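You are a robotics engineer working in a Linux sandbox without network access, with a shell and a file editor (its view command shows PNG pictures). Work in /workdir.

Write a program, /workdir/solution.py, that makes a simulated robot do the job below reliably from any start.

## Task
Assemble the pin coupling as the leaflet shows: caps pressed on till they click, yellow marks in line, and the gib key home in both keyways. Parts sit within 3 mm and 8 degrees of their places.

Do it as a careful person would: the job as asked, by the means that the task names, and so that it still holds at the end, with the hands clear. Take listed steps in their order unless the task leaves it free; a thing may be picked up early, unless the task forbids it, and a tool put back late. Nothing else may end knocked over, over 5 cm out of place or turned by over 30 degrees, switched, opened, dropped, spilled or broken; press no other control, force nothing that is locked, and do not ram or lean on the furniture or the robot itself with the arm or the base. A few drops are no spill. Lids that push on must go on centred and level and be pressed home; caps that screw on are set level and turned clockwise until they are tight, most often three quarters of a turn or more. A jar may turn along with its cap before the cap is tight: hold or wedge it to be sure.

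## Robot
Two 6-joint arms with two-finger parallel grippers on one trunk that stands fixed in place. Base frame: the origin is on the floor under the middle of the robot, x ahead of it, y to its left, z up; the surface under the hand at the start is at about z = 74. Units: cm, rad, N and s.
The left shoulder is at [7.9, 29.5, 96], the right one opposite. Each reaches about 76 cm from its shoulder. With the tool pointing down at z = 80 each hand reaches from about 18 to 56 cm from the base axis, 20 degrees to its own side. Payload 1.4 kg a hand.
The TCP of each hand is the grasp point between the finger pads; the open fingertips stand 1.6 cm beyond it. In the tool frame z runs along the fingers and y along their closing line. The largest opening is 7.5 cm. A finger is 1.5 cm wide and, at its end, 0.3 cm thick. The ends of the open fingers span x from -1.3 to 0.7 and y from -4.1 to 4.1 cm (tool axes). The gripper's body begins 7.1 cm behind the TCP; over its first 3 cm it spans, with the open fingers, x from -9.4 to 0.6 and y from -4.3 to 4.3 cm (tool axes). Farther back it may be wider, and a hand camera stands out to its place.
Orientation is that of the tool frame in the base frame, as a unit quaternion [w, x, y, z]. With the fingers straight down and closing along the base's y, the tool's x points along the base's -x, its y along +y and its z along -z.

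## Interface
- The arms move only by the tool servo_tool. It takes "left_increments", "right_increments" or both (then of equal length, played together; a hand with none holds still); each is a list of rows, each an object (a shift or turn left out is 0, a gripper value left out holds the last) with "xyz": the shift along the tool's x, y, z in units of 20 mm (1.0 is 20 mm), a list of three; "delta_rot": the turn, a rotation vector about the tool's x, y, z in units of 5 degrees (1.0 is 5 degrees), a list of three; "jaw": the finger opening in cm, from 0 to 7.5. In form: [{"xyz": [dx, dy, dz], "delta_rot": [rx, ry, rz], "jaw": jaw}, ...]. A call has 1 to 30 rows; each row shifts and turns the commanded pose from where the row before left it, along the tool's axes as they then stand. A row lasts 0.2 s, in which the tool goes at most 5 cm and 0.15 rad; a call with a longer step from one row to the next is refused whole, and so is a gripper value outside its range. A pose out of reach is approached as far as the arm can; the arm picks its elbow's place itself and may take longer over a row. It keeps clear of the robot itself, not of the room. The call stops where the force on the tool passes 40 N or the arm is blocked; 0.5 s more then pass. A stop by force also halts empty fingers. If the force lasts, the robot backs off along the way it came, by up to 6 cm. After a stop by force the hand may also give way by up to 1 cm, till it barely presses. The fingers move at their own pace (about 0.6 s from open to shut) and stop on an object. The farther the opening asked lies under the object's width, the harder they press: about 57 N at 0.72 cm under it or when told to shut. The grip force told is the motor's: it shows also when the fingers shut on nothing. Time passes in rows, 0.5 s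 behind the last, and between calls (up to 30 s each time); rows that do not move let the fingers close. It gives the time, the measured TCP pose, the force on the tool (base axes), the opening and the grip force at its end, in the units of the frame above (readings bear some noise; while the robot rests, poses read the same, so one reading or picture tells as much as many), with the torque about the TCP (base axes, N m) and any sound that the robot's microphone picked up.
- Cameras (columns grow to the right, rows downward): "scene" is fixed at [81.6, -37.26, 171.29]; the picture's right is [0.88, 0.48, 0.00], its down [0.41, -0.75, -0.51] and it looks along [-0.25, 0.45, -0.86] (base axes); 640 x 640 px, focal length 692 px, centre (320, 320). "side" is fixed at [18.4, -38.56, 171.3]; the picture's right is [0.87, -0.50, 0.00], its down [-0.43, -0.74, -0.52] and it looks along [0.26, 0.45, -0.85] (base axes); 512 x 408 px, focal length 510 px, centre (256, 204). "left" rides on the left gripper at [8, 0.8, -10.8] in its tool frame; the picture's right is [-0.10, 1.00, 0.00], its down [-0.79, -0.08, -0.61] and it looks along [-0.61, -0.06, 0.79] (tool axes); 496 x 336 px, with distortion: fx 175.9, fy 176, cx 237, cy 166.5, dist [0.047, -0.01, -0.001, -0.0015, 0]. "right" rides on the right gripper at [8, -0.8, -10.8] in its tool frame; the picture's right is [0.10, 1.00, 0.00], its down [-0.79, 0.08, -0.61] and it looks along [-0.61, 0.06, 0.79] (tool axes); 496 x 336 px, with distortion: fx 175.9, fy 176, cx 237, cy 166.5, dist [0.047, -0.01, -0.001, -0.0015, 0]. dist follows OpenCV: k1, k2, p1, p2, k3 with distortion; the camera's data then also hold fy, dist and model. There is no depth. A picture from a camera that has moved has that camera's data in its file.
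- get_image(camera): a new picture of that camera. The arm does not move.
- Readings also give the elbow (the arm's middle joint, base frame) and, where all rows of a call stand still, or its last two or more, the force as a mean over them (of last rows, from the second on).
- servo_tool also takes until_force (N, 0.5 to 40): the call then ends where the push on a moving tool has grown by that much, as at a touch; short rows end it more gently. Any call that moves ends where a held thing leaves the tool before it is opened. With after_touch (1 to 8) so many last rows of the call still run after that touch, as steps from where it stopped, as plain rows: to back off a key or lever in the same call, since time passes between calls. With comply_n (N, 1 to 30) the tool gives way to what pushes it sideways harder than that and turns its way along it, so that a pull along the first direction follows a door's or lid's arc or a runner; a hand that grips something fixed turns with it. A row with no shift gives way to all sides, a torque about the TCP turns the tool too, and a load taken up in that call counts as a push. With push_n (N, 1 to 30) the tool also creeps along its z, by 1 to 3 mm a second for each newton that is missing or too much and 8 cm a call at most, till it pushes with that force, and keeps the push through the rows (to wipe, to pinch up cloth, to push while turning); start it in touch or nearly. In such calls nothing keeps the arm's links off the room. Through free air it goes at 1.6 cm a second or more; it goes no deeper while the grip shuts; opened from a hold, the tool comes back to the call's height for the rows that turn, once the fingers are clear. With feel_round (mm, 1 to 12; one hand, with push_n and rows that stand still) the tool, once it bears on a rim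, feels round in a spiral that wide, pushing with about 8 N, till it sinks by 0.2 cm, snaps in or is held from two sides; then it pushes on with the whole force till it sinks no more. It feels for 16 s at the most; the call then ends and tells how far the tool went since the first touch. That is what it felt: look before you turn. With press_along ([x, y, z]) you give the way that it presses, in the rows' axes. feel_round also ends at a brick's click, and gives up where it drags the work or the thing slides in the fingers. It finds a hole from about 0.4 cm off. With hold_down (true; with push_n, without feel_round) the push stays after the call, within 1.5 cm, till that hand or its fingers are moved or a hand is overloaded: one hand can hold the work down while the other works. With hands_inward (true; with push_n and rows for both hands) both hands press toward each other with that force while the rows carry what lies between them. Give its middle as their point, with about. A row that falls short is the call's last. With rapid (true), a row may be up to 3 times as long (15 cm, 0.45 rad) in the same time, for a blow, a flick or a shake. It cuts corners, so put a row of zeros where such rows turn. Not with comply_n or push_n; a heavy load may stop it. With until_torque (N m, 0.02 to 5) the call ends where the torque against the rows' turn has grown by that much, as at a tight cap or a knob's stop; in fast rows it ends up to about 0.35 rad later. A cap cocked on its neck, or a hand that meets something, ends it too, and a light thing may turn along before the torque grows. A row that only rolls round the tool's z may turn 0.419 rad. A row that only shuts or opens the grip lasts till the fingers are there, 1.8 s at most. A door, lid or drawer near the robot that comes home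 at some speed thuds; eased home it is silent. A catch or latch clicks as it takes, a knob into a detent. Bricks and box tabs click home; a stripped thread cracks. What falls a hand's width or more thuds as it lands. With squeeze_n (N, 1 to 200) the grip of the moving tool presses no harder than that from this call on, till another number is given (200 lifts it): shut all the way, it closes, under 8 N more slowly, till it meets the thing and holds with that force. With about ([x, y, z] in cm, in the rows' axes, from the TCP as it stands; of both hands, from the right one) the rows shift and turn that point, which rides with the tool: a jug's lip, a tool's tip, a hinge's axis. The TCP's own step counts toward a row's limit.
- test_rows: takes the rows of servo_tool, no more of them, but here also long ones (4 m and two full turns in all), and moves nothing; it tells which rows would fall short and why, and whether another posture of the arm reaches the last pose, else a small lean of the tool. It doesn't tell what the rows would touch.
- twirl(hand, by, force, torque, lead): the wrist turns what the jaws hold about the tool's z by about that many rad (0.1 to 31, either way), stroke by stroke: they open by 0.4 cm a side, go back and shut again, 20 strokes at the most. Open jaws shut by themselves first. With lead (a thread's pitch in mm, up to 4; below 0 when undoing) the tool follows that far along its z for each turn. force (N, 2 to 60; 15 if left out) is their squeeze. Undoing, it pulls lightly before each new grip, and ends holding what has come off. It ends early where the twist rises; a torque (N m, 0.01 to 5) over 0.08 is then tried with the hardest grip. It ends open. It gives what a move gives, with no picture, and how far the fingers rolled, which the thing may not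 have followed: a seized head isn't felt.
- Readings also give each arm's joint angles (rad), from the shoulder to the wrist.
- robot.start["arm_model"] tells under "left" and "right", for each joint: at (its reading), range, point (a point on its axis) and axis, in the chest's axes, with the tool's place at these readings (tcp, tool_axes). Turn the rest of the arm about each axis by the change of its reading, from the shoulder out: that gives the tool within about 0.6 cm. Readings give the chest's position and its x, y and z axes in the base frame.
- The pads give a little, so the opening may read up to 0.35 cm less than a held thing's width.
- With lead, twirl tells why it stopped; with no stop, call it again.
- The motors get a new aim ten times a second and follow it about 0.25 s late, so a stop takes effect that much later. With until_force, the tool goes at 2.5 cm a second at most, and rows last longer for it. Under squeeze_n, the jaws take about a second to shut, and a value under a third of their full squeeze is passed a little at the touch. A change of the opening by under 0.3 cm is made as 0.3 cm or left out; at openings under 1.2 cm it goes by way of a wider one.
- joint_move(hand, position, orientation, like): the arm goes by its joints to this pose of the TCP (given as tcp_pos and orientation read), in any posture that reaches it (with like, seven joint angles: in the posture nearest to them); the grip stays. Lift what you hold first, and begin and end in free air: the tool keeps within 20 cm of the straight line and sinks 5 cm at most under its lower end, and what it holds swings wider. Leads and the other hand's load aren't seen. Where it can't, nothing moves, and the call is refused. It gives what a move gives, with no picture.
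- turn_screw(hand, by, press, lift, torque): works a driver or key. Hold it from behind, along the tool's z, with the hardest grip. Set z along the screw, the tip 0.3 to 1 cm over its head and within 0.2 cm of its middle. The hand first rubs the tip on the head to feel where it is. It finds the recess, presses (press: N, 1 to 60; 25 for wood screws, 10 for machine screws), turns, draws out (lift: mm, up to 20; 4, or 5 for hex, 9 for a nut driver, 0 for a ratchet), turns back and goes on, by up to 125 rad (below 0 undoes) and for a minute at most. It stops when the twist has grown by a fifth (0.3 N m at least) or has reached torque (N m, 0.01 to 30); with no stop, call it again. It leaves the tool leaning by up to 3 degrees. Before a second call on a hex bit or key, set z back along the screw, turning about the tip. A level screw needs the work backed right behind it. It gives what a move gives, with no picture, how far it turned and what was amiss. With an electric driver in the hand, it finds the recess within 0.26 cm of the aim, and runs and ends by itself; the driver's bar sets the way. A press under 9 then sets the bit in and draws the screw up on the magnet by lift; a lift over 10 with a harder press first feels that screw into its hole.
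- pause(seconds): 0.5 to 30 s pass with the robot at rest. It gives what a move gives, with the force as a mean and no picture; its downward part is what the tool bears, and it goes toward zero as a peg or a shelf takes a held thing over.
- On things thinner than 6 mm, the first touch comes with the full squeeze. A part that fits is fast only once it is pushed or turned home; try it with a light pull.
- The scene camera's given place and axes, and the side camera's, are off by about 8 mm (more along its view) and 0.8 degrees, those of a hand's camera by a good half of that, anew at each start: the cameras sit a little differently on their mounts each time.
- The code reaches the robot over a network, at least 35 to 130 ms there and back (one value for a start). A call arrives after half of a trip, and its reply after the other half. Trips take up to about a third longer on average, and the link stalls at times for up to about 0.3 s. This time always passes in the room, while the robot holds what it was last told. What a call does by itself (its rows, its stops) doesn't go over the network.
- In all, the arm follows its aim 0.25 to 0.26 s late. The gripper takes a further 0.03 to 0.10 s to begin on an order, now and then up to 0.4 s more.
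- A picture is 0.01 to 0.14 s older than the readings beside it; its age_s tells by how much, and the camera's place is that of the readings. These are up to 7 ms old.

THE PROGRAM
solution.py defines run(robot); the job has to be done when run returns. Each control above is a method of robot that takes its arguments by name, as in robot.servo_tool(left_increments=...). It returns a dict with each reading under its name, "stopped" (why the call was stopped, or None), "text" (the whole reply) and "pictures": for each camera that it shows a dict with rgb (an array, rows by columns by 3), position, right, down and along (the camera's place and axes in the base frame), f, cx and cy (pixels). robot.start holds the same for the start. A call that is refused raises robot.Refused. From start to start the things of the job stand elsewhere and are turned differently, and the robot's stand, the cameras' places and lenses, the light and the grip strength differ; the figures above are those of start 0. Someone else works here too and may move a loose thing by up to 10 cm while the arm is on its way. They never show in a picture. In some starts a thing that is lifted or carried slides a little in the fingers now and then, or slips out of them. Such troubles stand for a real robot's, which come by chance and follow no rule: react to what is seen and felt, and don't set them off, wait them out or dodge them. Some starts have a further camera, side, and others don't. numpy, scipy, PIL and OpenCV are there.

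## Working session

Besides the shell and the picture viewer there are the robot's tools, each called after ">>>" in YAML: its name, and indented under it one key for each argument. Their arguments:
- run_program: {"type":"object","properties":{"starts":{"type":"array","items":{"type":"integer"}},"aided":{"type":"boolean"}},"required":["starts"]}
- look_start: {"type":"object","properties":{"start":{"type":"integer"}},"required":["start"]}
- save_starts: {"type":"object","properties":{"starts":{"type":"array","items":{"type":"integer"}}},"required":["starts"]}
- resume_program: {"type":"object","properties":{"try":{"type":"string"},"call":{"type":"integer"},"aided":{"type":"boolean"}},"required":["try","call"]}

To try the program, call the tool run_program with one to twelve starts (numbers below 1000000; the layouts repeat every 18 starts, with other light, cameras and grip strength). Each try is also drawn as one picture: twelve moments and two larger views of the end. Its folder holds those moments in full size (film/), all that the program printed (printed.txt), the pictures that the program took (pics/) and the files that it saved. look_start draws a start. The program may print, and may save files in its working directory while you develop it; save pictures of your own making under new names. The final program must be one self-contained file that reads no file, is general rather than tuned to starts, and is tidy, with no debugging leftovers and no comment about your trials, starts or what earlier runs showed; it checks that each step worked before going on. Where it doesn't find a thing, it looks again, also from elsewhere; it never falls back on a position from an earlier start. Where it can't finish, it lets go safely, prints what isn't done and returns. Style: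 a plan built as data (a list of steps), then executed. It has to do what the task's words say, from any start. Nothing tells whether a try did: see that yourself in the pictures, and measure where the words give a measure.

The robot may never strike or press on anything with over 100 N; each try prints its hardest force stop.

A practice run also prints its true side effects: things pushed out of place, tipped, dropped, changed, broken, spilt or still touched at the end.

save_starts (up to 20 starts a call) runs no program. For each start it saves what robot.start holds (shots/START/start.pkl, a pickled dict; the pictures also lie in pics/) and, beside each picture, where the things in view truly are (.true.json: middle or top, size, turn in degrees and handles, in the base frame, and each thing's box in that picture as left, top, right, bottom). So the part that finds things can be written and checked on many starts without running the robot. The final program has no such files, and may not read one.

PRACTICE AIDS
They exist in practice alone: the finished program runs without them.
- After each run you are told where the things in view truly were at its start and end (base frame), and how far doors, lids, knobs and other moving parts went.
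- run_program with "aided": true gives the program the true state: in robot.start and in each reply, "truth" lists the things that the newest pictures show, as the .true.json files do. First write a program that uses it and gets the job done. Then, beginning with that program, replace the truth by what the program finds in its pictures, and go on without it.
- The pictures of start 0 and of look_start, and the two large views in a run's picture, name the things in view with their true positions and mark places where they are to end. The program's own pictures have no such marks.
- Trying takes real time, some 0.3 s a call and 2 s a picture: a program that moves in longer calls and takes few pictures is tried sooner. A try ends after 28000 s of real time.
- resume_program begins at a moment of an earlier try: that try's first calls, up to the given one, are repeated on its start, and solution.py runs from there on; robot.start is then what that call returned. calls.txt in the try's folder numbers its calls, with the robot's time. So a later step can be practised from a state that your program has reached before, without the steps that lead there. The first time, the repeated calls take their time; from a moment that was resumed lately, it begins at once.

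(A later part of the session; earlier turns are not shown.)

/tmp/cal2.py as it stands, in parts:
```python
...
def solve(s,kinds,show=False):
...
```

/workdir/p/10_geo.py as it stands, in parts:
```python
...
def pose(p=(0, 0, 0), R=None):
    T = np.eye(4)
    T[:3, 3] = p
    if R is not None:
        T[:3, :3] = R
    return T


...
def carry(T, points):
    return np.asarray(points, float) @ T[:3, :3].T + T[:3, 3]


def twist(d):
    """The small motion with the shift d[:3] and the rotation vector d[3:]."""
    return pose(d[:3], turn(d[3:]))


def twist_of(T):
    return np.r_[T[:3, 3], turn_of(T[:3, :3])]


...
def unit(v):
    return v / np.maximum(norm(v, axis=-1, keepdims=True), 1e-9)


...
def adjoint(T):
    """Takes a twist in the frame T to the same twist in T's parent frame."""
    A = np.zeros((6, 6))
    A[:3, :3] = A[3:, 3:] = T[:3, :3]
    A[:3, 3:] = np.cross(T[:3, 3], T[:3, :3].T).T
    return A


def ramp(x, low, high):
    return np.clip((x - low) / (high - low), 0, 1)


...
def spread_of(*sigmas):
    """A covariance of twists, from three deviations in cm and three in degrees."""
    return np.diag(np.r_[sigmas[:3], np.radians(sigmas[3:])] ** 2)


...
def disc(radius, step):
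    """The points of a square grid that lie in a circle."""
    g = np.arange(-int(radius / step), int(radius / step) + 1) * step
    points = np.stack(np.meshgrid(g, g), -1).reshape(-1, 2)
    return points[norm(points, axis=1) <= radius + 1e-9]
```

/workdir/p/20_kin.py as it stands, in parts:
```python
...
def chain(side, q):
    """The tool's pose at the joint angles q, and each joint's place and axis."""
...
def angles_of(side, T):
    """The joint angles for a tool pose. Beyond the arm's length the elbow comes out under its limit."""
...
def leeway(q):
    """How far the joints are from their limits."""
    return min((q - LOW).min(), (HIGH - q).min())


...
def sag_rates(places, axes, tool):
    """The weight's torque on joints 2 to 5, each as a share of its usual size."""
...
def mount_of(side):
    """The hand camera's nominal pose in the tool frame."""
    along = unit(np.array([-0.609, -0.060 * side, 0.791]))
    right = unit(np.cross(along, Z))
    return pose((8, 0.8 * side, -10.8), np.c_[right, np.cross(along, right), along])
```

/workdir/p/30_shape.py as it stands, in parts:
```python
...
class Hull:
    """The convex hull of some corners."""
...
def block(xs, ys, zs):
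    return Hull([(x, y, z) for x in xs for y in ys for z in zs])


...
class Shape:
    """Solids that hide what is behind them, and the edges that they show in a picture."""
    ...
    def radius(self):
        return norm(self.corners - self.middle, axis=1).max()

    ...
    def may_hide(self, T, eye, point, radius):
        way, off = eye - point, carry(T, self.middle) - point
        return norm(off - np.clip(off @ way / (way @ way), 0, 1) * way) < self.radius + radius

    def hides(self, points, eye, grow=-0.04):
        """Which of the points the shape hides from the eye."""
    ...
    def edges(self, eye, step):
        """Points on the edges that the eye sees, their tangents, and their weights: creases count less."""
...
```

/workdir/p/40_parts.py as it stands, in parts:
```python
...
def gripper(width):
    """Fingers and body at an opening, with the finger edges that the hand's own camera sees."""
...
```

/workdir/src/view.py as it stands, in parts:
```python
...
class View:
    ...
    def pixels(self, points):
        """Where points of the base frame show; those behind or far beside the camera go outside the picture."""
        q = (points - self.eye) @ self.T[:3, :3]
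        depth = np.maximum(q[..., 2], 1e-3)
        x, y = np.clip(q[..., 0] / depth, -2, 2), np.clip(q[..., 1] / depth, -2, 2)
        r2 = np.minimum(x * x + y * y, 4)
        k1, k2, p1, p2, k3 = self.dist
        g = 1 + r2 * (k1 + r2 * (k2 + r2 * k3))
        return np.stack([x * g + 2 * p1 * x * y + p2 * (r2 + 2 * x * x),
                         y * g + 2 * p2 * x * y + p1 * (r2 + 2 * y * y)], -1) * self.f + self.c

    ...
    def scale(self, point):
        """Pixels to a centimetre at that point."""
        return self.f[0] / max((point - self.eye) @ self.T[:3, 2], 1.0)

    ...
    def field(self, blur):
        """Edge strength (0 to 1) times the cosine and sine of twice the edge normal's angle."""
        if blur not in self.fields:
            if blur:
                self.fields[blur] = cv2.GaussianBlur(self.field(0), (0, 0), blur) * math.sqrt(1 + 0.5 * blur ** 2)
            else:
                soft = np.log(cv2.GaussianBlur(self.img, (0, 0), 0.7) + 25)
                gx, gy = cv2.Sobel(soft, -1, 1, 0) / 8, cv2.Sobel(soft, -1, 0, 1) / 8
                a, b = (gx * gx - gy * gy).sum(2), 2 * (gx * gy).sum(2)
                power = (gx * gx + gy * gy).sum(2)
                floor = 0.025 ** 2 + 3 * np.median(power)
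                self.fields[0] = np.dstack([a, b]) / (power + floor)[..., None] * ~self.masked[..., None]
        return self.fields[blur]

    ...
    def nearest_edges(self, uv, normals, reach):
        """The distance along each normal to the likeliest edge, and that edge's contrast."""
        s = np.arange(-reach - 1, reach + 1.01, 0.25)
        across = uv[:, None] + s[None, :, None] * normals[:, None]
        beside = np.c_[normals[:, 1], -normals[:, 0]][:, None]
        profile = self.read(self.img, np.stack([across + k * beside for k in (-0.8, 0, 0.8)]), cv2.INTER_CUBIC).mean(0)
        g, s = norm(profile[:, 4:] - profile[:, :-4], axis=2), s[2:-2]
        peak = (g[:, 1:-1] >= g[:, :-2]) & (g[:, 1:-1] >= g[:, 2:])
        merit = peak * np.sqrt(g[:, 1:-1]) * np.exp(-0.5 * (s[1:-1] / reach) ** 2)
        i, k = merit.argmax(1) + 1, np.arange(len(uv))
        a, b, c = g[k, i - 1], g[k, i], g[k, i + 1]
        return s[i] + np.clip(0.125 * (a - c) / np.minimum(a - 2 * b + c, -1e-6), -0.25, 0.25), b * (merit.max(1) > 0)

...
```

```bash
cd /workdir && cat > p/50_view.py <<'E'


# ---------------------------------------------------------------- pictures

EDGE_NOISE = 0.35   # pixels
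SIZE_NOISE = 0.15   # pixels by which a whole outline may look too large or too small


@dataclass
class Outline:
    points: np.ndarray    # in the shape's frame
    uv: np.ndarray
    normals: np.ndarray
    weights: np.ndarray
    share: float          # how much of it is in view


@dataclass
class Fit:
    T: np.ndarray
    H: np.ndarray         # what the picture tells of a twist from the expected pose: H twist = g
    g: np.ndarray
    rate: float           # how well the edges agree
    surprise: float       # the squared distance from the expected pose, in deviations


class View:
    """One picture and the frame of its camera."""

    def __init__(self, picture, frame):
        self.rgb, self.frame = picture["rgb"].astype(np.float32), frame
        self.size = np.array(self.rgb.shape[1::-1])
        self.f = np.array([picture["f"], picture.get("fy", picture["f"])])
        self.c = np.array([picture["cx"], picture["cy"]]) - 0.5
        self.dist = np.array(picture.get("dist", np.zeros(5)), float)
        self.table_colour, self.fields = None, {}

    @property
    def eye(self):
        return self.frame.T[:3, 3]

    def depth(self, points):
        return (points - self.eye) @ self.frame.T[:3, 2]

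    def pixels(self, points):
        """Where points of the base frame show; those behind or far beside the camera go outside the picture."""
        q = (points - self.eye) @ self.frame.T[:3, :3]
        depth = np.maximum(np.maximum(q[..., 2], 1e-6), np.hypot(q[..., 0], q[..., 1]) / 2.2)
        x, y = q[..., 0] / depth, q[..., 1] / depth
        r2 = x * x + y * y
        k1, k2, p1, p2, k3 = self.dist
        g = 1 + r2 * (k1 + r2 * (k2 + r2 * k3))
        return np.stack([x * g + 2 * p1 * x * y + p2 * (r2 + 2 * x * x),
                         y * g + 2 * p2 * x * y + p1 * (r2 + 2 * y * y)], -1) * self.f + self.c

    def on_plane(self, uv, z):
        K = np.array([[self.f[0], 0, self.c[0]], [0, self.f[1], self.c[1]], [0, 0, 1]])
        flat = cv2.undistortPoints(np.array(uv, float).reshape(-1, 1, 2), K, self.dist).reshape(-1, 2)
        rays = np.c_[flat, np.ones(len(flat))] @ self.frame.T[:3, :3].T
        return self.eye + rays * ((z - self.eye[2]) / np.minimum(rays[:, 2], -1e-3))[:, None]

    def scale(self, point):
        """Pixels to a centimetre at that point."""
        return self.f[0] / max(self.depth(point), 0.7 * norm(point - self.eye), 1.0)

    def shows(self, uv, margin=2):
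        return ((uv >= margin) & (uv <= self.size - 1 - margin)).all(-1)

    @staticmethod
    def read(image, uv, how=cv2.INTER_LINEAR):
        flat = uv.reshape(-1, 2).astype(np.float32)
        grid = np.resize(flat, (len(flat) // 1024 + 1, 1024, 2))
        out = cv2.remap(image, grid, None, how, borderMode=cv2.BORDER_REPLICATE)
        return out.reshape(-1, *image.shape[2:])[:len(flat)].reshape(*uv.shape[:-1], *image.shape[2:])

    def paint(self, placed, grow=0):
        """The mask of some shapes at their poses, grown by some pixels."""
        mask = np.zeros(self.rgb.shape[:2], np.uint8)
        for shape, T in placed:
            for solid in shape.solids:
                corners = carry(T, solid.corners)
                if (self.depth(corners) > 0.3).sum() > 2:
                    uv = np.round(self.pixels(corners[self.depth(corners) > 0.3]) * 8).astype(np.int32)
                    cv2.fillConvexPoly(mask, cv2.convexHull(uv), 1, shift=3)
        return cv2.dilate(mask, cv2.getStructuringElement(cv2.MORPH_ELLIPSE, (2 * grow + 1,) * 2)) > 0

    def balance(self, covered, known):
        """Takes the table's colour as the measure of all others; known is what it was in the last picture."""
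        uv = np.mgrid[4:self.size[0]:8, 4:self.size[1]:8].reshape(2, -1).T
        p = self.on_plane(uv, TABLE)
        uv = uv[(abs(p[:, 0] - 52) < 22) & (abs(p[:, 1]) < 52) & ~covered[uv[:, 1], uv[:, 0]]]
        self.table_colour = self.rgb.mean((0, 1)) if known is None else known
        if len(uv) > 40:
            colours = self.read(cv2.blur(self.rgb, (5, 5)), uv) + 1
            blue = colours[:, 2] / colours[:, 0]
            found = np.median(colours[blue > 0.93 * np.percentile(blue, 85)], axis=0)
            if known is None or found[2] / found[0] > 0.93 * known[2] / known[0]:
                self.table_colour = found

    @cached_property
    def tones(self):
        """Brightness and two hue channels, in which shadows on the table hardly show."""
        r, g, b = np.moveaxis(self.rgb * (110 / self.table_colour), -1, 0)
        return np.dstack([(r + g + b) / 3, 0.8 * (2 * r - g - b), 0.8 * (g - b)]).astype(np.float32)

    @cached_property
    def colours(self):
        """For each colour's name, how surely each pixel has it; "any" is all that is not the table."""
        r, g, b = np.moveaxis(np.log(cv2.GaussianBlur(self.rgb, (0, 0), 0.8) * (110 / self.table_colour) + 8), -1, 0)
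        shade, vivid = math.log(118) - (r + g + b) / 3, ramp(r - b, 0.42, 0.62)
        red = vivid * ramp(r - g - 0.6 * (r - b), 0.0, 0.12)
        dark = (1 - vivid) * ramp(shade, 0.55, 0.85)
        other = np.maximum(ramp(2 * r - g - b, 0.09, 0.19), ramp(shade, 0.9, 1.2))
        maps = {"any": other, "red": red, "tan": vivid - red, "dark": dark * other,
                "grey": other * (1 - vivid) * ramp(shade, 1.2, 0.9)}
        return {name: m.astype(np.float32) for name, m in maps.items()}

    def field(self, blur):
        """Edge strength (0 to 1) times the cosine and sine of twice the edge normal's angle."""
        if blur not in self.fields:
            if blur:
                self.fields[blur] = cv2.GaussianBlur(self.field(0), (0, 0), blur) * math.sqrt(1 + 0.5 * blur ** 2)
            else:
                soft = cv2.GaussianBlur(self.tones, (0, 0), 0.7)
                gx, gy = (cv2.Sobel(soft, -1, i, 1 - i) / (8 * soft[..., :1] + 240) for i in (1, 0))
                a, b = (gx * gx - gy * gy).sum(2), 2 * (gx * gy).sum(2)
                power = (gx * gx + gy * gy).sum(2)
                self.fields[0] = np.dstack([a, b]) / (power + 0.017 ** 2 + 3 * np.median(power))[..., None]
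        return self.fields[blur]

    def sees(self, points, blockers):
        seen = self.shows(self.pixels(points))
        for shape, T in blockers:
            back = inv(T)
            seen[seen] = ~shape.hides(carry(back, points[seen]), carry(back, self.eye), shape.slack)
        return seen

    def before(self, shape, T, placed):
        """Those of the placed shapes that may stand in the way of a shape at T."""
        middle = carry(T, shape.middle)
        return [(other, where) for other, where in placed if other.may_hide(where, self.eye, middle, shape.radius + 0.5)]

    def outline(self, shape, T, blockers, spacing=1.5):
        step = max(spacing / self.scale(T[:3, 3]), 0.06)
        points, tangents, weights = shape.edges(carry(inv(T), self.eye), step)
        seen = self.sees(carry(T, points), blockers)
        uv = self.pixels(carry(T, points[seen]))
        way = unit(self.pixels(carry(T, points[seen] + 0.01 * tangents[seen])) - uv)
        return Outline(points[seen], uv, np.c_[-way[:, 1], way[:, 0]], weights[seen], seen.sum() / max(len(seen), 1))

    def agreement(self, line, uv=None, blur=0):
        """How well the picture's edges follow an outline: about 1 at best, 0 by chance."""
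        uv, (x, y) = line.uv if uv is None else uv, line.normals.T
        each = (self.read(self.field(blur), uv) * np.c_[x * x - y * y, 2 * x * y]).sum(-1) * self.shows(uv, 0)
        return each @ line.weights / max(line.weights.sum(), 1.0)

    def nearest_edges(self, line, reach):
        """The distance along each normal to the likeliest edge, and that edge's contrast."""
        s = np.arange(-reach - 1, reach + 1.01, 0.25)
        across = line.uv[:, None] + s[None, :, None] * line.normals[:, None]
        beside = (line.normals[:, ::-1] * (1, -1))[:, None]
        profile = self.read(self.tones, np.stack([across + k * beside for k in (-0.8, 0, 0.8)]), cv2.INTER_CUBIC).mean(0)
        g, s = norm(profile[:, 4:] - profile[:, :-4], axis=2), s[2:-2]
        peak = (g[:, 1:-1] >= g[:, :-2]) & (g[:, 1:-1] >= g[:, 2:])
        merit = peak * g[:, 1:-1] ** 0.4 * np.exp(-0.5 * (s[1:-1] / reach) ** 2)
        i, k = merit.argmax(1) + 1, np.arange(len(g))
        a, b, c = g[k, i - 1], g[k, i], g[k, i + 1]
        return s[i] + np.clip(0.125 * (a - c) / np.minimum(a - 2 * b + c, -1e-6), -0.25, 0.25), b * (merit.max(1) > 0)

    def flow(self, T, points):
        """How the pixels of points in the frame T move with a twist of that frame: points by 2 by 6."""
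        uv = self.pixels(carry(T, points))
        shift = np.stack([self.pixels(carry(T, points + 0.01 * axis)) - uv for axis in np.eye(3)], -1) / 0.01
        return np.concatenate([shift, np.cross(points[:, None], shift)], -1)

    def pull(self, T, line, reach):
        """The normal equations, in a twist of T, that draw an outline onto the picture's edges."""
        off, contrast = self.nearest_edges(line, reach)
        J = np.einsum("nk,nkj->nj", line.normals, self.flow(T, line.points))
        w = line.weights * np.minimum(contrast / 10, 1) ** 2 / (1 + (off / (0.4 * reach)) ** 2)
        w *= 2 / math.sqrt(len(w)) / EDGE_NOISE ** 2
        return J.T @ (J * w[:, None]), J.T @ (w * off)

    def sweep(self, T, line, spread):
        """The best place for an outline among those that spread allows, and its agreement there."""
        centre = line.points.mean(0)
        flow = self.flow(T, centre[None])[0]
        doubt = flow @ spread @ flow.T + 0.2 * np.eye(2)
        reach = math.sqrt(np.linalg.eigvalsh(doubt)[1])
        if reach < 0.8:
            return T, self.agreement(line, blur=1.0)
        blur = 1.0 if reach < 5 else 2.0
        offsets = disc(min(3.5 * reach, 50), blur)
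        far = (offsets @ np.linalg.inv(doubt) * offsets).sum(1)
        twists = offsets[far < 12.5] @ np.linalg.solve(doubt, flow @ spread)
        shifts = (twists[:, :3] + np.cross(twists[:, 3:], centre)) @ T[:3, :3].T
        scores = self.agreement(line, self.pixels(carry(T, line.points) + shifts[:, None]), blur) - 0.01 * far[far < 12.5]
        return T @ twist(twists[scores.argmax()]), scores.max()

    def fit(self, shape, T, spread, blockers):
        """Fits a shape that is expected at T, with spread as the covariance in its frame."""
        line = self.outline(shape, T, blockers, 2.5)
        if len(line.uv) < 8:
            return None
        ray = line.points.mean(0) - carry(inv(T), self.eye)
        ray = np.r_[ray, 0, 0, 0] * SIZE_NOISE / max(norm(line.uv.std(0)), 1.0)
        blind = np.outer(ray, ray)
        spread = spread + blind + spread_of(*[0.01] * 3, *[0.1] * 3)
        now, prior = self.sweep(T, line, spread)[0], np.linalg.inv(spread)
        flow = self.flow(T, line.points)
        loose = np.einsum("nki,ij,nkj->n", flow, spread, flow).max() > 2.5 ** 2
        for reach in (4, 3, 2.5, 1.8, 1.2, 1.2) if loose else (2, 1.4, 1.2):
            line = self.outline(shape, now, blockers)
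            if len(line.uv) < 8:
                return None
            H, g = self.pull(now, line, reach)
            gone = twist_of(inv(T) @ now)
            g = g + H @ gone
            best = np.linalg.solve(H + prior, g)
            now = T @ twist(best)
        soften = np.linalg.inv(np.eye(6) + H @ blind)
        return Fit(now, soften @ H, soften @ g, self.agreement(self.outline(shape, now, blockers)), best @ prior @ best)
E
cat > p/60_belief.py <<'E'


# ---------------------------------------------------------------- what is known, and how well

class Belief:
    """The joint covariance of the errors of all frames."""

    def __init__(self):
        self.P, self.members, self.stamp = np.zeros((0, 0)), [], 0

    def add(self, member, spread):
        member.at = len(self.P) + np.arange(len(spread))
        self.P = block_diag(self.P, spread)
        self.members.append(member)

    def drop(self, member):
        self.members.remove(member)
        self.P = np.delete(np.delete(self.P, member.at, 0), member.at, 1)
        for other in self.members:
            if other.at[0] > member.at[0]:
                other.at = other.at - len(member.at)

    def loosen(self, at, spread, keep=1.0):
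        self.P[at] *= np.reshape(keep, (-1, 1))
        self.P[:, at] *= keep
        self.P[np.ix_(at, at)] += spread

    def recast(self, at, A):
        """These errors are A times all the errors from now on."""
        self.P[at] = A @ self.P
        self.P[:, at] = self.P @ A.T

    def absorb(self, A, H, g):
        """Learns that H A errors = g, where H is the information."""
        PA = self.P @ A.T
        gain = PA @ np.linalg.inv(np.eye(len(H)) + H @ A @ PA)
        self.P -= gain @ H @ PA.T
        self.P = (self.P + self.P.T) / 2
        errors = gain @ g
        for member in self.members:
            member.correct(errors[member.at])
        self.stamp += 1


class Frame:
    """A pose in a parent frame, or in the base frame if there is none."""

    def __init__(self, belief, local, spread, parent=None):
        self.belief, self.local, self.parent, self.stamp = belief, local, parent, None
        belief.add(self, spread)

    @property
    def T(self):
        if self.stamp != self.belief.stamp:
            self.world, self.stamp = self.locate(), self.belief.stamp
        return self.world

    def locate(self):
        return self.parent.T @ self.local if self.parent else self.local

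    def correct(self, errors):
        self.local = self.local @ twist(errors)

    def rates(self):
        """The twist in the base frame that each error gives this frame."""
        J = self.parent.rates() if self.parent else np.zeros((6, len(self.belief.P)))
        J[:, self.at] += adjoint(self.T)
        return J

    def rates_from(self, other):
        """The same in its own frame, as seen from another."""
        return adjoint(inv(self.T)) @ (self.rates() - (other.rates() if other else 0))

    def doubt(self, other=None):
        A = self.rates_from(other)
        return A @ self.belief.P @ A.T

    def attach(self, parent):
        """From now on it moves with that parent."""
        self.belief.recast(self.at, self.rates_from(parent))
        self.local, self.parent = inv(parent.T) @ self.T if parent else self.T, parent

    def loosen(self, spread):
        self.belief.loosen(self.at, spread)

    def reset(self, local, spread, parent=None):
        """Forgets what was known of it."""
        self.belief.loosen(self.at, spread, 0.0)
        self.local, self.parent = local, parent
        self.belief.stamp += 1


class Thing(Frame):
    def __init__(self, belief, kind, local, spread, parent=None):
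        super().__init__(belief, local, spread, parent)
        self.kind, self.state, self.trust = kind, "loose" if kind.width else "fixed", 0.0
        self.turn_known = kind is not SHAFT

    @property
    def middle(self):
        return carry(self.T, self.kind.shape.middle)


DRIFT = np.radians([0.1, 0.12, 0.15, 0.25, 0.25, 0.25])     # how far each joint strays from the model with posture
JITTER = np.radians([0.06, 0.04, 0.04, 0.06, 0.05, 0.05])   # and from one move to the next
FRICTION = np.radians([0.04, 0.18, 0.18, 0.3, 0.2, 0.25])   # how far its reading trails the command
PLAY = np.radians([0.15, 0, 0, 0, 0, 0])                    # how far the link trails the reading


class Hand(Frame):
    """The true tool frame of one arm. Its errors: 6 joint offsets, 4 sags and 6 passing joint errors."""

    def __init__(self, belief, name, reply):
        super().__init__(belief, None, np.diag(np.r_[np.radians([2] * 6 + [1.2] * 4), DRIFT] ** 2))
        self.name, self.side = name, SIDES[name]
        self.errors, self.play, self.lead, self.held = np.zeros(16), np.zeros(6), np.zeros(6), None
        self.read(reply)
        self.aim = self.q.copy()
        self.camera = Frame(belief, mount_of(self.side), spread_of(0.3, 0.3, 0.3, 0.45, 0.45, 0.45), self)

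    def read(self, reply):
        w, x, y, z = reply[self.name + "_orientation"]
        tool = pose(reply[self.name + "_tcp_pos"], Rotation.from_quat([x, y, z, w]).as_matrix())
        self.q, self.width = angles_of(self.side, tool), reply[self.name + "_grip_width"]
        if self.q[2] < 0:
            self.q = self.angles_read(reply)
        self.force, self.squeeze = np.array(reply[self.name + "_ft_force"]), reply[self.name + "_finger_force"]
        self.shares = self.shares_at(self.q)
        self.belief.stamp += 1

    def shares_at(self, q):
        """How each of the arm's errors adds to each joint's angle."""
        tool, places, axes = chain(self.side, q)
        return np.c_[np.eye(6), np.eye(6)[:, 1:5] * sag_rates(places, axes, tool), np.eye(6)]

    @property
    def true_q(self):
        return self.q + self.shares @ self.errors - self.play

    def locate(self):
        tool, self.places, self.axes = chain(self.side, self.true_q)
        return tool

    def correct(self, errors):
        self.errors = self.errors + errors

    def rates(self):
        self.locate()
        J = np.zeros((6, len(self.belief.P)))
        J[:, self.at] = np.r_[np.cross(self.places, self.axes).T, self.axes.T] @ self.shares
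        return J

    def stir(self, travel, strain=1.0):
        """After a move in which the joints went that far, the passing errors are known less well."""
        keep = 0.97 * math.exp(-norm(travel) / 0.6)
        self.errors[10:] *= keep
        self.belief.loosen(self.at[10:], np.diag((1 - keep ** 2) * DRIFT ** 2 + (strain * JITTER) ** 2), keep)
        self.belief.stamp += 1

    def leeway_at(self, q):
        """How far from their limits the joints read when they truly stand at q."""
        return leeway(q - self.shares @ self.errors)

    @property
    def shape(self):
        return gripper(round(self.width, 2))


def arm_balls(side, q):
    """Balls that take in an arm: x, y, z and radius."""
    tool, places, _ = chain(side, q)
    links = [(places[1], places[2], 4.5), (places[2], places[3], 5.5), (places[3], places[4], 5.0),
             (places[4], carry(tool, (-4.4, 0, -7)), 5.5)]
    balls = [np.r_[a + (b - a) * s, r] for a, b, r in links for s in np.linspace(0, 1, int(norm(b - a) / 4) + 2)]
    hand = [(-1.5, 0, -2, 3.8), (-4.4, 4, -6.5, 4.5), (-4.4, -4, -6.5, 4.5), (3.5, 0, -12, 1.8), (8.4, 0, -11.8, 2.5)]
    return np.array(balls + [np.r_[carry(tool, b[:3]), b[3]] for b in hand])


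def arm_shape(side, q):
    """An arm's links up to the wrist, roughly, in the base frame."""
    places = chain(side, q)[1]
    star = 5.0 * np.vstack([np.eye(3), -np.eye(3), unit(block((-1, 1), (-1, 1), (-1, 1)).corners)])
    return Shape(*[Hull(np.vstack([a + star, b + star])) for a, b in zip(places[1:4], places[2:5])])
E
```

```text
(no output)
```

```bash
cd /workdir; ls -la . p dev 2>/dev/null; cat build.py
```

```text
.:
total 68
drwxr-xr-x 10 agent agent 4096 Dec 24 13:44 .
drwxr-xr-x 22 root  root  4096 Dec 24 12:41 ..
-rw-r--r--  1 agent agent 7757 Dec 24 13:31 ana.py
-rw-r--r--  1 agent agent  348 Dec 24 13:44 build.py
drwxr-xr-x  2 agent agent 4096 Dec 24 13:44 dev
drwxr-xr-x  2 agent agent 4096 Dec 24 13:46 p
drwxr-xr-x  2 agent agent 4096 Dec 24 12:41 pics
drwxr-xr-x 10 agent agent 4096 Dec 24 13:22 runs
drwxr-xr-x 20 agent agent 4096 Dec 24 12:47 shots
-rw-r--r--  1 agent agent 5546 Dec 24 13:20 solution.py
drwxr-xr-x  2 agent agent 4096 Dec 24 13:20 src
drwxr-xr-x  3 agent agent 4096 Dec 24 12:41 start0
-rw-r--r--  1 agent agent  634 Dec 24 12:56 tools.py
drwxr-xr-x  2 agent agent 4096 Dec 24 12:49 v

dev:
total 8
drwxr-xr-x  2 agent agent 4096 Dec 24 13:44 .
drwxr-xr-x 10 agent agent 4096 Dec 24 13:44 ..

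p:
total 56
drwxr-xr-x  2 agent agent  4096 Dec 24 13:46 .
drwxr-xr-x 10 agent agent  4096 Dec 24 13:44 ..
-rw-r--r--  1 agent agent   633 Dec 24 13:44 00_head.py
-rw-r--r--  1 agent agent  2013 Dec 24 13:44 10_geo.py
-rw-r--r--  1 agent agent  3015 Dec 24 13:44 20_kin.py
-rw-r--r--  1 agent agent  7093 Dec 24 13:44 30_shape.py
-rw-r--r--  1 agent agent  7498 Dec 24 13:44 40_parts.py
-rw-r--r--  1 agent agent 11578 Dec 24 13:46 50_view.py
-rw-r--r--  1 agent agent  7273 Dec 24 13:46 60_belief.py
import sys,glob
def source(dev=()):
    s=''.join(open(f).read() for f in sorted(glob.glob('/workdir/p/*.py')))
    return s+''.join('\n\n'+open(f'/workdir/dev/{d}.py').read() for d in dev)
if __name__=='__main__':
    s=source(sys.argv[1:]); compile(s,'solution.py','exec'); open('/workdir/solution.py','w').write(s); print(s.count('\n'),'lines')
```

```bash
cd /workdir; cat p/00_head.py p/10_geo.py p/20_kin.py p/30_shape.py
```

```text
"""Assembles the pin coupling in the leaflet's order.

One Kalman filter holds the poses of all things and cameras and the arms' own errors. It is fed by
fitting the things' outlines to the pictures. Each part is gripped, lined up over its seat by sight,
pushed home and looked at again before the next step. Lengths are in cm, angles in rad.
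"""
import math
from dataclasses import dataclass
from functools import cached_property, lru_cache

import cv2
import numpy as np
from scipy.linalg import block_diag
from scipy.spatial import ConvexHull
from scipy.spatial.distance import cdist
from scipy.spatial.transform import Rotation

rad, deg = math.radians, math.degrees
norm = np.linalg.norm
X, Y, Z = np.eye(3)


# ---------------------------------------------------------------- poses (4 x 4, cm)

def turn(v):
    return cv2.Rodrigues(np.array(v, float))[0]


def turn_of(R):
    return Rotation.from_matrix(R).as_rotvec()


def pose(p=(0, 0, 0), R=None):
    T = np.eye(4)
    T[:3, 3] = p
    if R is not None:
        T[:3, :3] = R
    return T


def inv(T):
    return pose(-T[:3, :3].T @ T[:3, 3], T[:3, :3].T)


def carry(T, points):
    return np.asarray(points, float) @ T[:3, :3].T + T[:3, 3]


def twist(d):
    """The small motion with the shift d[:3] and the rotation vector d[3:]."""
    return pose(d[:3], turn(d[3:]))


def twist_of(T):
    return np.r_[T[:3, 3], turn_of(T[:3, :3])]


def shifted(T, by):
    return pose(T[:3, 3] + by, T[:3, :3])


def unit(v):
    return v / np.maximum(norm(v, axis=-1, keepdims=True), 1e-9)


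def wrap(a):
    return (a + math.pi) % (2 * math.pi) - math.pi


def adjoint(T):
    """Takes a twist in the frame T to the same twist in T's parent frame."""
    A = np.zeros((6, 6))
    A[:3, :3] = A[3:, 3:] = T[:3, :3]
    A[:3, 3:] = np.cross(T[:3, 3], T[:3, :3].T).T
    return A


def ramp(x, low, high):
    return np.clip((x - low) / (high - low), 0, 1)


def angle_between(a, b):
    return math.atan2(norm(np.cross(a, b)), a @ b)


def azimuth(v):
    return math.atan2(v[1], v[0])


def spread_of(*sigmas):
    """A covariance of twists, from three deviations in cm and three in degrees."""
    return np.diag(np.r_[sigmas[:3], np.radians(sigmas[3:])] ** 2)


def spread_in(T, spread):
    """The covariance of a twist in the frame T, as one in T's parent frame."""
    return adjoint(T) @ spread @ adjoint(T).T


def disc(radius, step):
    """The points of a square grid that lie in a circle."""
    g = np.arange(-int(radius / step), int(radius / step) + 1) * step
    points = np.stack(np.meshgrid(g, g), -1).reshape(-1, 2)
    return points[norm(points, axis=1) <= radius + 1e-9]


# ---------------------------------------------------------------- the arms' geometry

SIDES = {"left": 1, "right": -1}
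LINKS = (((6, 0, 96), Z, 0), ((2, 0, 0), Y, 0), ((0, 0, 26.4), Y, -math.pi / 2),
         ((24.5, 0, 6), Y, -math.pi / 2), ((0, 0, -7.4), X, 0), ((0, 0, 0), Z, 0))
UPPER_ARM, FOREARM, FOREARM_BEND = 26.4, math.hypot(24.5, 6), math.atan2(6, 24.5)
WRIST_TO_TCP = np.array([4.4, 0, 16.63])
LOW = np.array([-2.58, -1.53, 0.30, -1.53, -1.53, -2.05])
HIGH = np.array([2.58, 2.05, 3.05, 1.53, 1.53, 2.05])
DOWN = np.diag([-1.0, 1.0, -1.0])


def root_of(side):
    return np.array([6.0, 30.0 * side, 96.0])


def chain(side, q):
    """The tool's pose at the joint angles q, and each joint's place and axis."""
    p, R, places, axes = 30.0 * side * Y, np.eye(3), [], []
    for (link, axis, zero), angle in zip(LINKS, q):
        p = p + R @ link
        R = R @ turn(axis * (angle + zero))
        places.append(p)
        axes.append(R @ axis)
    return pose(p + R @ DOWN @ WRIST_TO_TCP, R @ DOWN), np.array(places), np.array(axes)


def angles_of(side, T):
    """The joint angles for a tool pose. Beyond the arm's length the elbow comes out under its limit."""
    wrist = T[:3, 3] - T[:3, :3] @ WRIST_TO_TCP - root_of(side)
    swing = azimuth(wrist)
    M = turn(-swing * Z) @ T[:3, :3] @ DOWN
    pitch = math.atan2(M[0, 2], M[2, 2])
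    u, v = math.hypot(*wrist[:2]) - 2 + 7.4 * math.sin(pitch), wrist[2] + 7.4 * math.cos(pitch)
    c = (u * u + v * v - UPPER_ARM ** 2 - FOREARM ** 2) / (2 * UPPER_ARM * FOREARM)
    bend = math.acos(max(c, -1)) if c <= 1 else -1.0
    shoulder = math.atan2(u, v) - math.atan2(FOREARM * math.sin(bend), UPPER_ARM + FOREARM * math.cos(bend))
    elbow = bend + FOREARM_BEND
    return np.array([swing, shoulder, elbow, pitch - shoulder - elbow + math.pi,
                     -math.asin(np.clip(M[1, 2], -1, 1)), math.atan2(M[1, 0], M[1, 1])])


def leeway(q):
    """How far the joints are from their limits."""
    return min((q - LOW).min(), (HIGH - q).min())


def attitude(heading, tilt):
    """The fingers point down and, by tilt, toward the heading; they close on a level line across it."""
    return turn(heading * Z) @ turn(-tilt * Y) @ DOWN


def tilt_of(T):
    return math.atan2(-T[2, 0], -T[2, 2])


def sag_rates(places, axes, tool):
    """The weight's torque on joints 2 to 5, each as a share of its usual size."""
    masses = np.array([1.2, 1.0, 0.45, 0.4, 0.7])
    centres = np.array([places[1:3].mean(0), places[2:4].mean(0), places[3:5].mean(0),
                        places[4], carry(tool, (-4.4, 0, -9.6))])
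    torques = [0.098 * masses[j - 1:] @ np.cross(centres[j - 1:] - places[j], -Z) @ axes[j] for j in range(1, 5)]
    return np.array(torques) / (8, 5, 1, 1)


def mount_of(side):
    """The hand camera's nominal pose in the tool frame."""
    along = unit(np.array([-0.609, -0.060 * side, 0.791]))
    right = unit(np.cross(along, Z))
    return pose((8, 0.8 * side, -10.8), np.c_[right, np.cross(along, right), along])


# ---------------------------------------------------------------- shapes

class Drum:
    """An upright cylinder, less its holes."""

    def __init__(self, r, z0, z1, at=(0, 0), holes=()):
        self.r, self.z0, self.z1, self.at, self.holes = r, z0, z1, np.array(at, float), holes
        a = np.linspace(0, 2 * math.pi, 24, endpoint=False)
        ring = self.at + r * np.c_[np.cos(a), np.sin(a)]
        self.corners = np.vstack([np.c_[ring, np.full(len(a), z)] for z in (z0, z1)])

    def span(self, o, d, grow):
        """Where the rays from o along d enter and leave."""
        q, e = o[:, :2] - self.at, d[:, :2]
        a, b = (e * e).sum(1) + 1e-12, (q * e).sum(1)
        square = b * b - a * ((q * q).sum(1) - (self.r + grow) ** 2)
        root = np.sqrt(np.maximum(square, 0))
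        dz = np.where(abs(d[:, 2]) < 1e-9, 1e-9, d[:, 2])
        u, v = (self.z0 - grow - o[:, 2]) / dz, (self.z1 + grow - o[:, 2]) / dz
        near = np.maximum((-b - root) / a, np.minimum(u, v))
        far = np.minimum((-b + root) / a, np.maximum(u, v))
        return near, np.where(square > 0, far, near - 1)

    def distance(self, p):
        side = norm(p[:, :2] - self.at, axis=1) - self.r
        ends = np.maximum(self.z0 - p[:, 2], p[:, 2] - self.z1)
        return np.where((side > 0) & (ends > 0), np.hypot(side, ends), np.maximum(side, ends))


class Hull:
    """The convex hull of some corners."""

    holes = ()

    def __init__(self, corners):
        self.corners = np.array(corners, float)
        self.planes = np.unique(ConvexHull(self.corners).equations.round(6), axis=0)

    def span(self, o, d, grow):
        out = o @ self.planes[:, :3].T + self.planes[:, 3] - grow
        rate = d @ self.planes[:, :3].T
        t = -out / np.where(abs(rate) < 1e-9, 1e-9, rate)
        return np.where(rate < -1e-9, t, -1e9).max(1), np.where(rate >= -1e-9, t, 1e9).min(1)

    def distance(self, p):
        return (p @ self.planes[:, :3].T + self.planes[:, 3]).max(1)


def block(xs, ys, zs):
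    return Hull([(x, y, z) for x in xs for y in ys for z in zs])


def skin_of(solid, step):
    """Points about a step apart all over a solid, its corners among them."""
    points = [solid.corners]
    for a, b, c in solid.corners[ConvexHull(solid.corners).simplices]:
        n = int(max(norm(b - a), norm(c - a), norm(c - b)) / step) + 1
        u, v = np.triu_indices(n + 1)
        points.append(a + np.outer(u, b - a) / n + np.outer(n - v, c - a) / n)
    points = np.vstack(points)
    return points[np.unique(np.round(points / step), axis=0, return_index=True)[1]]


class Shape:
    """Solids that hide what is behind them, and the edges that they show in a picture."""

    def __init__(self, *solids, slack=-0.04):
        self.solids, self.slack = list(solids), slack
        self.rims, self.walls, self.lines = [], [], []

    def drum(self, r, z0, z1, bevel=(0, 0), at=(0, 0), holes=(), notch=0):
        """Adds a cylinder. bevel gives the chamfers of its two rims, notch the half width of a gap toward +y."""
        self.solids.append(Drum(r, z0, z1, at, holes))
        self.walls.append((r, z0 + bevel[0], z1 - bevel[1], at, notch))
        self.rims += [(r, z1, at, 1, 1, bevel[1], notch), (r, z0, at, 1, -1, bevel[0], notch)]
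        return self

    def mouth(self, r, z, at=(0, 0), up=1, bevel=0.05, notch=0):
        self.rims.append((r, z, at, -1, up, bevel, notch))
        return self

    def path(self, *points):
        self.lines += [(np.array(a, float), np.array(b, float)) for a, b in zip(points, points[1:])]
        return self

    def box(self, xs, ys, zs):
        self.solids.append(block(xs, ys, zs))
        outline = [(xs[i], ys[j]) for i, j in ((0, 0), (1, 0), (1, 1), (0, 1), (0, 0))]
        for z in zs:
            self.path(*[(x, y, z) for x, y in outline])
        for x, y in outline[1:]:
            self.path((x, y, zs[0]), (x, y, zs[1]))
        return self

    @cached_property
    def corners(self):
        return np.vstack([solid.corners for solid in self.solids])

    @cached_property
    def middle(self):
        return (self.corners.min(0) + self.corners.max(0)) / 2

    @cached_property
    def radius(self):
        return norm(self.corners - self.middle, axis=1).max()

    @cached_property
    def skin(self):
        return np.vstack([skin_of(solid, 0.5) for solid in self.solids])

    def distance(self, p):
        return np.min([solid.distance(p) for solid in self.solids], axis=0)

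    def may_hide(self, T, eye, point, radius):
        way, off = eye - point, carry(T, self.middle) - point
        return norm(off - np.clip(off @ way / (way @ way), 0, 1) * way) < self.radius + radius

    def hides(self, points, eye, grow=-0.04):
        """Which of the points the shape hides from the eye."""
        way, reach, hidden = unit(eye - points), norm(eye - points, axis=1), np.zeros(len(points), bool)
        for solid in self.solids:
            near, far = solid.span(points, way, grow)
            near, far = np.maximum(near, 0.03), np.minimum(far, reach)
            if solid.holes and (far > near).any():
                spans = [hole.span(points, way, 0.05 + max(grow, 0)) for hole in solid.holes]
                for a, b in spans + spans[::-1]:
                    near = np.where((a <= near) & (b > near), b, near)
            hidden |= far > near
        return hidden

    def edges(self, eye, step):
        """Points on the edges that the eye sees, their tangents, and their weights: creases count less."""
        parts = []

        def add_line(a, b):
            n = max(1, int(norm(b - a) / step))
            p = a + np.outer((np.arange(n) + 0.5) / n, b - a)
            parts.append(np.c_[p, p, np.tile(unit(b - a), (n, 1)), np.ones(n)])

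        for r, z, at, out, up, bevel, notch in self.rims:
            n = max(10, int(2 * math.pi * r / step))
            a = (np.arange(n) + 0.5) * 2 * math.pi / n
            radial = np.c_[np.cos(a), np.sin(a), np.zeros(n)]
            p = np.r_[at, z] + r * radial
            flat, side = up * (eye - p)[:, 2], out * ((eye - p) * radial).sum(1)
            crease = (flat > 0) & (side > 0)
            share = np.where(crease, 0.5, (flat > 0) != (flat + side > 0))[:, None]
            shown = p - bevel * (share * out * radial + (1 - share) * up * Z)
            keep = ((flat > 0) | (side > 0)) & ((abs(p[:, 0]) >= notch) | (p[:, 1] < 0))
            parts.append(np.c_[shown, p, -radial[:, 1], radial[:, 0], np.zeros(n), 1 - 0.5 * crease][keep])
        for r, z0, z1, at, notch in self.walls:
            v = eye[:2] - at
            for sign in (1, -1) if norm(v) > 1.2 * r else ():
                a = azimuth(v) + sign * math.acos(r / norm(v))
                x, y = at + r * np.array([math.cos(a), math.sin(a)])
                if abs(x) >= notch or y < 0:
                    add_line(np.array([x, y, z0]), np.array([x, y, z1]))
        for a, b in self.lines:
            add_line(a, b)
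        table = np.vstack(parts)
        table = table[~self.hides(table[:, 3:6], eye)]
        return table[:, :3], table[:, 6:9], table[:, 9]
```

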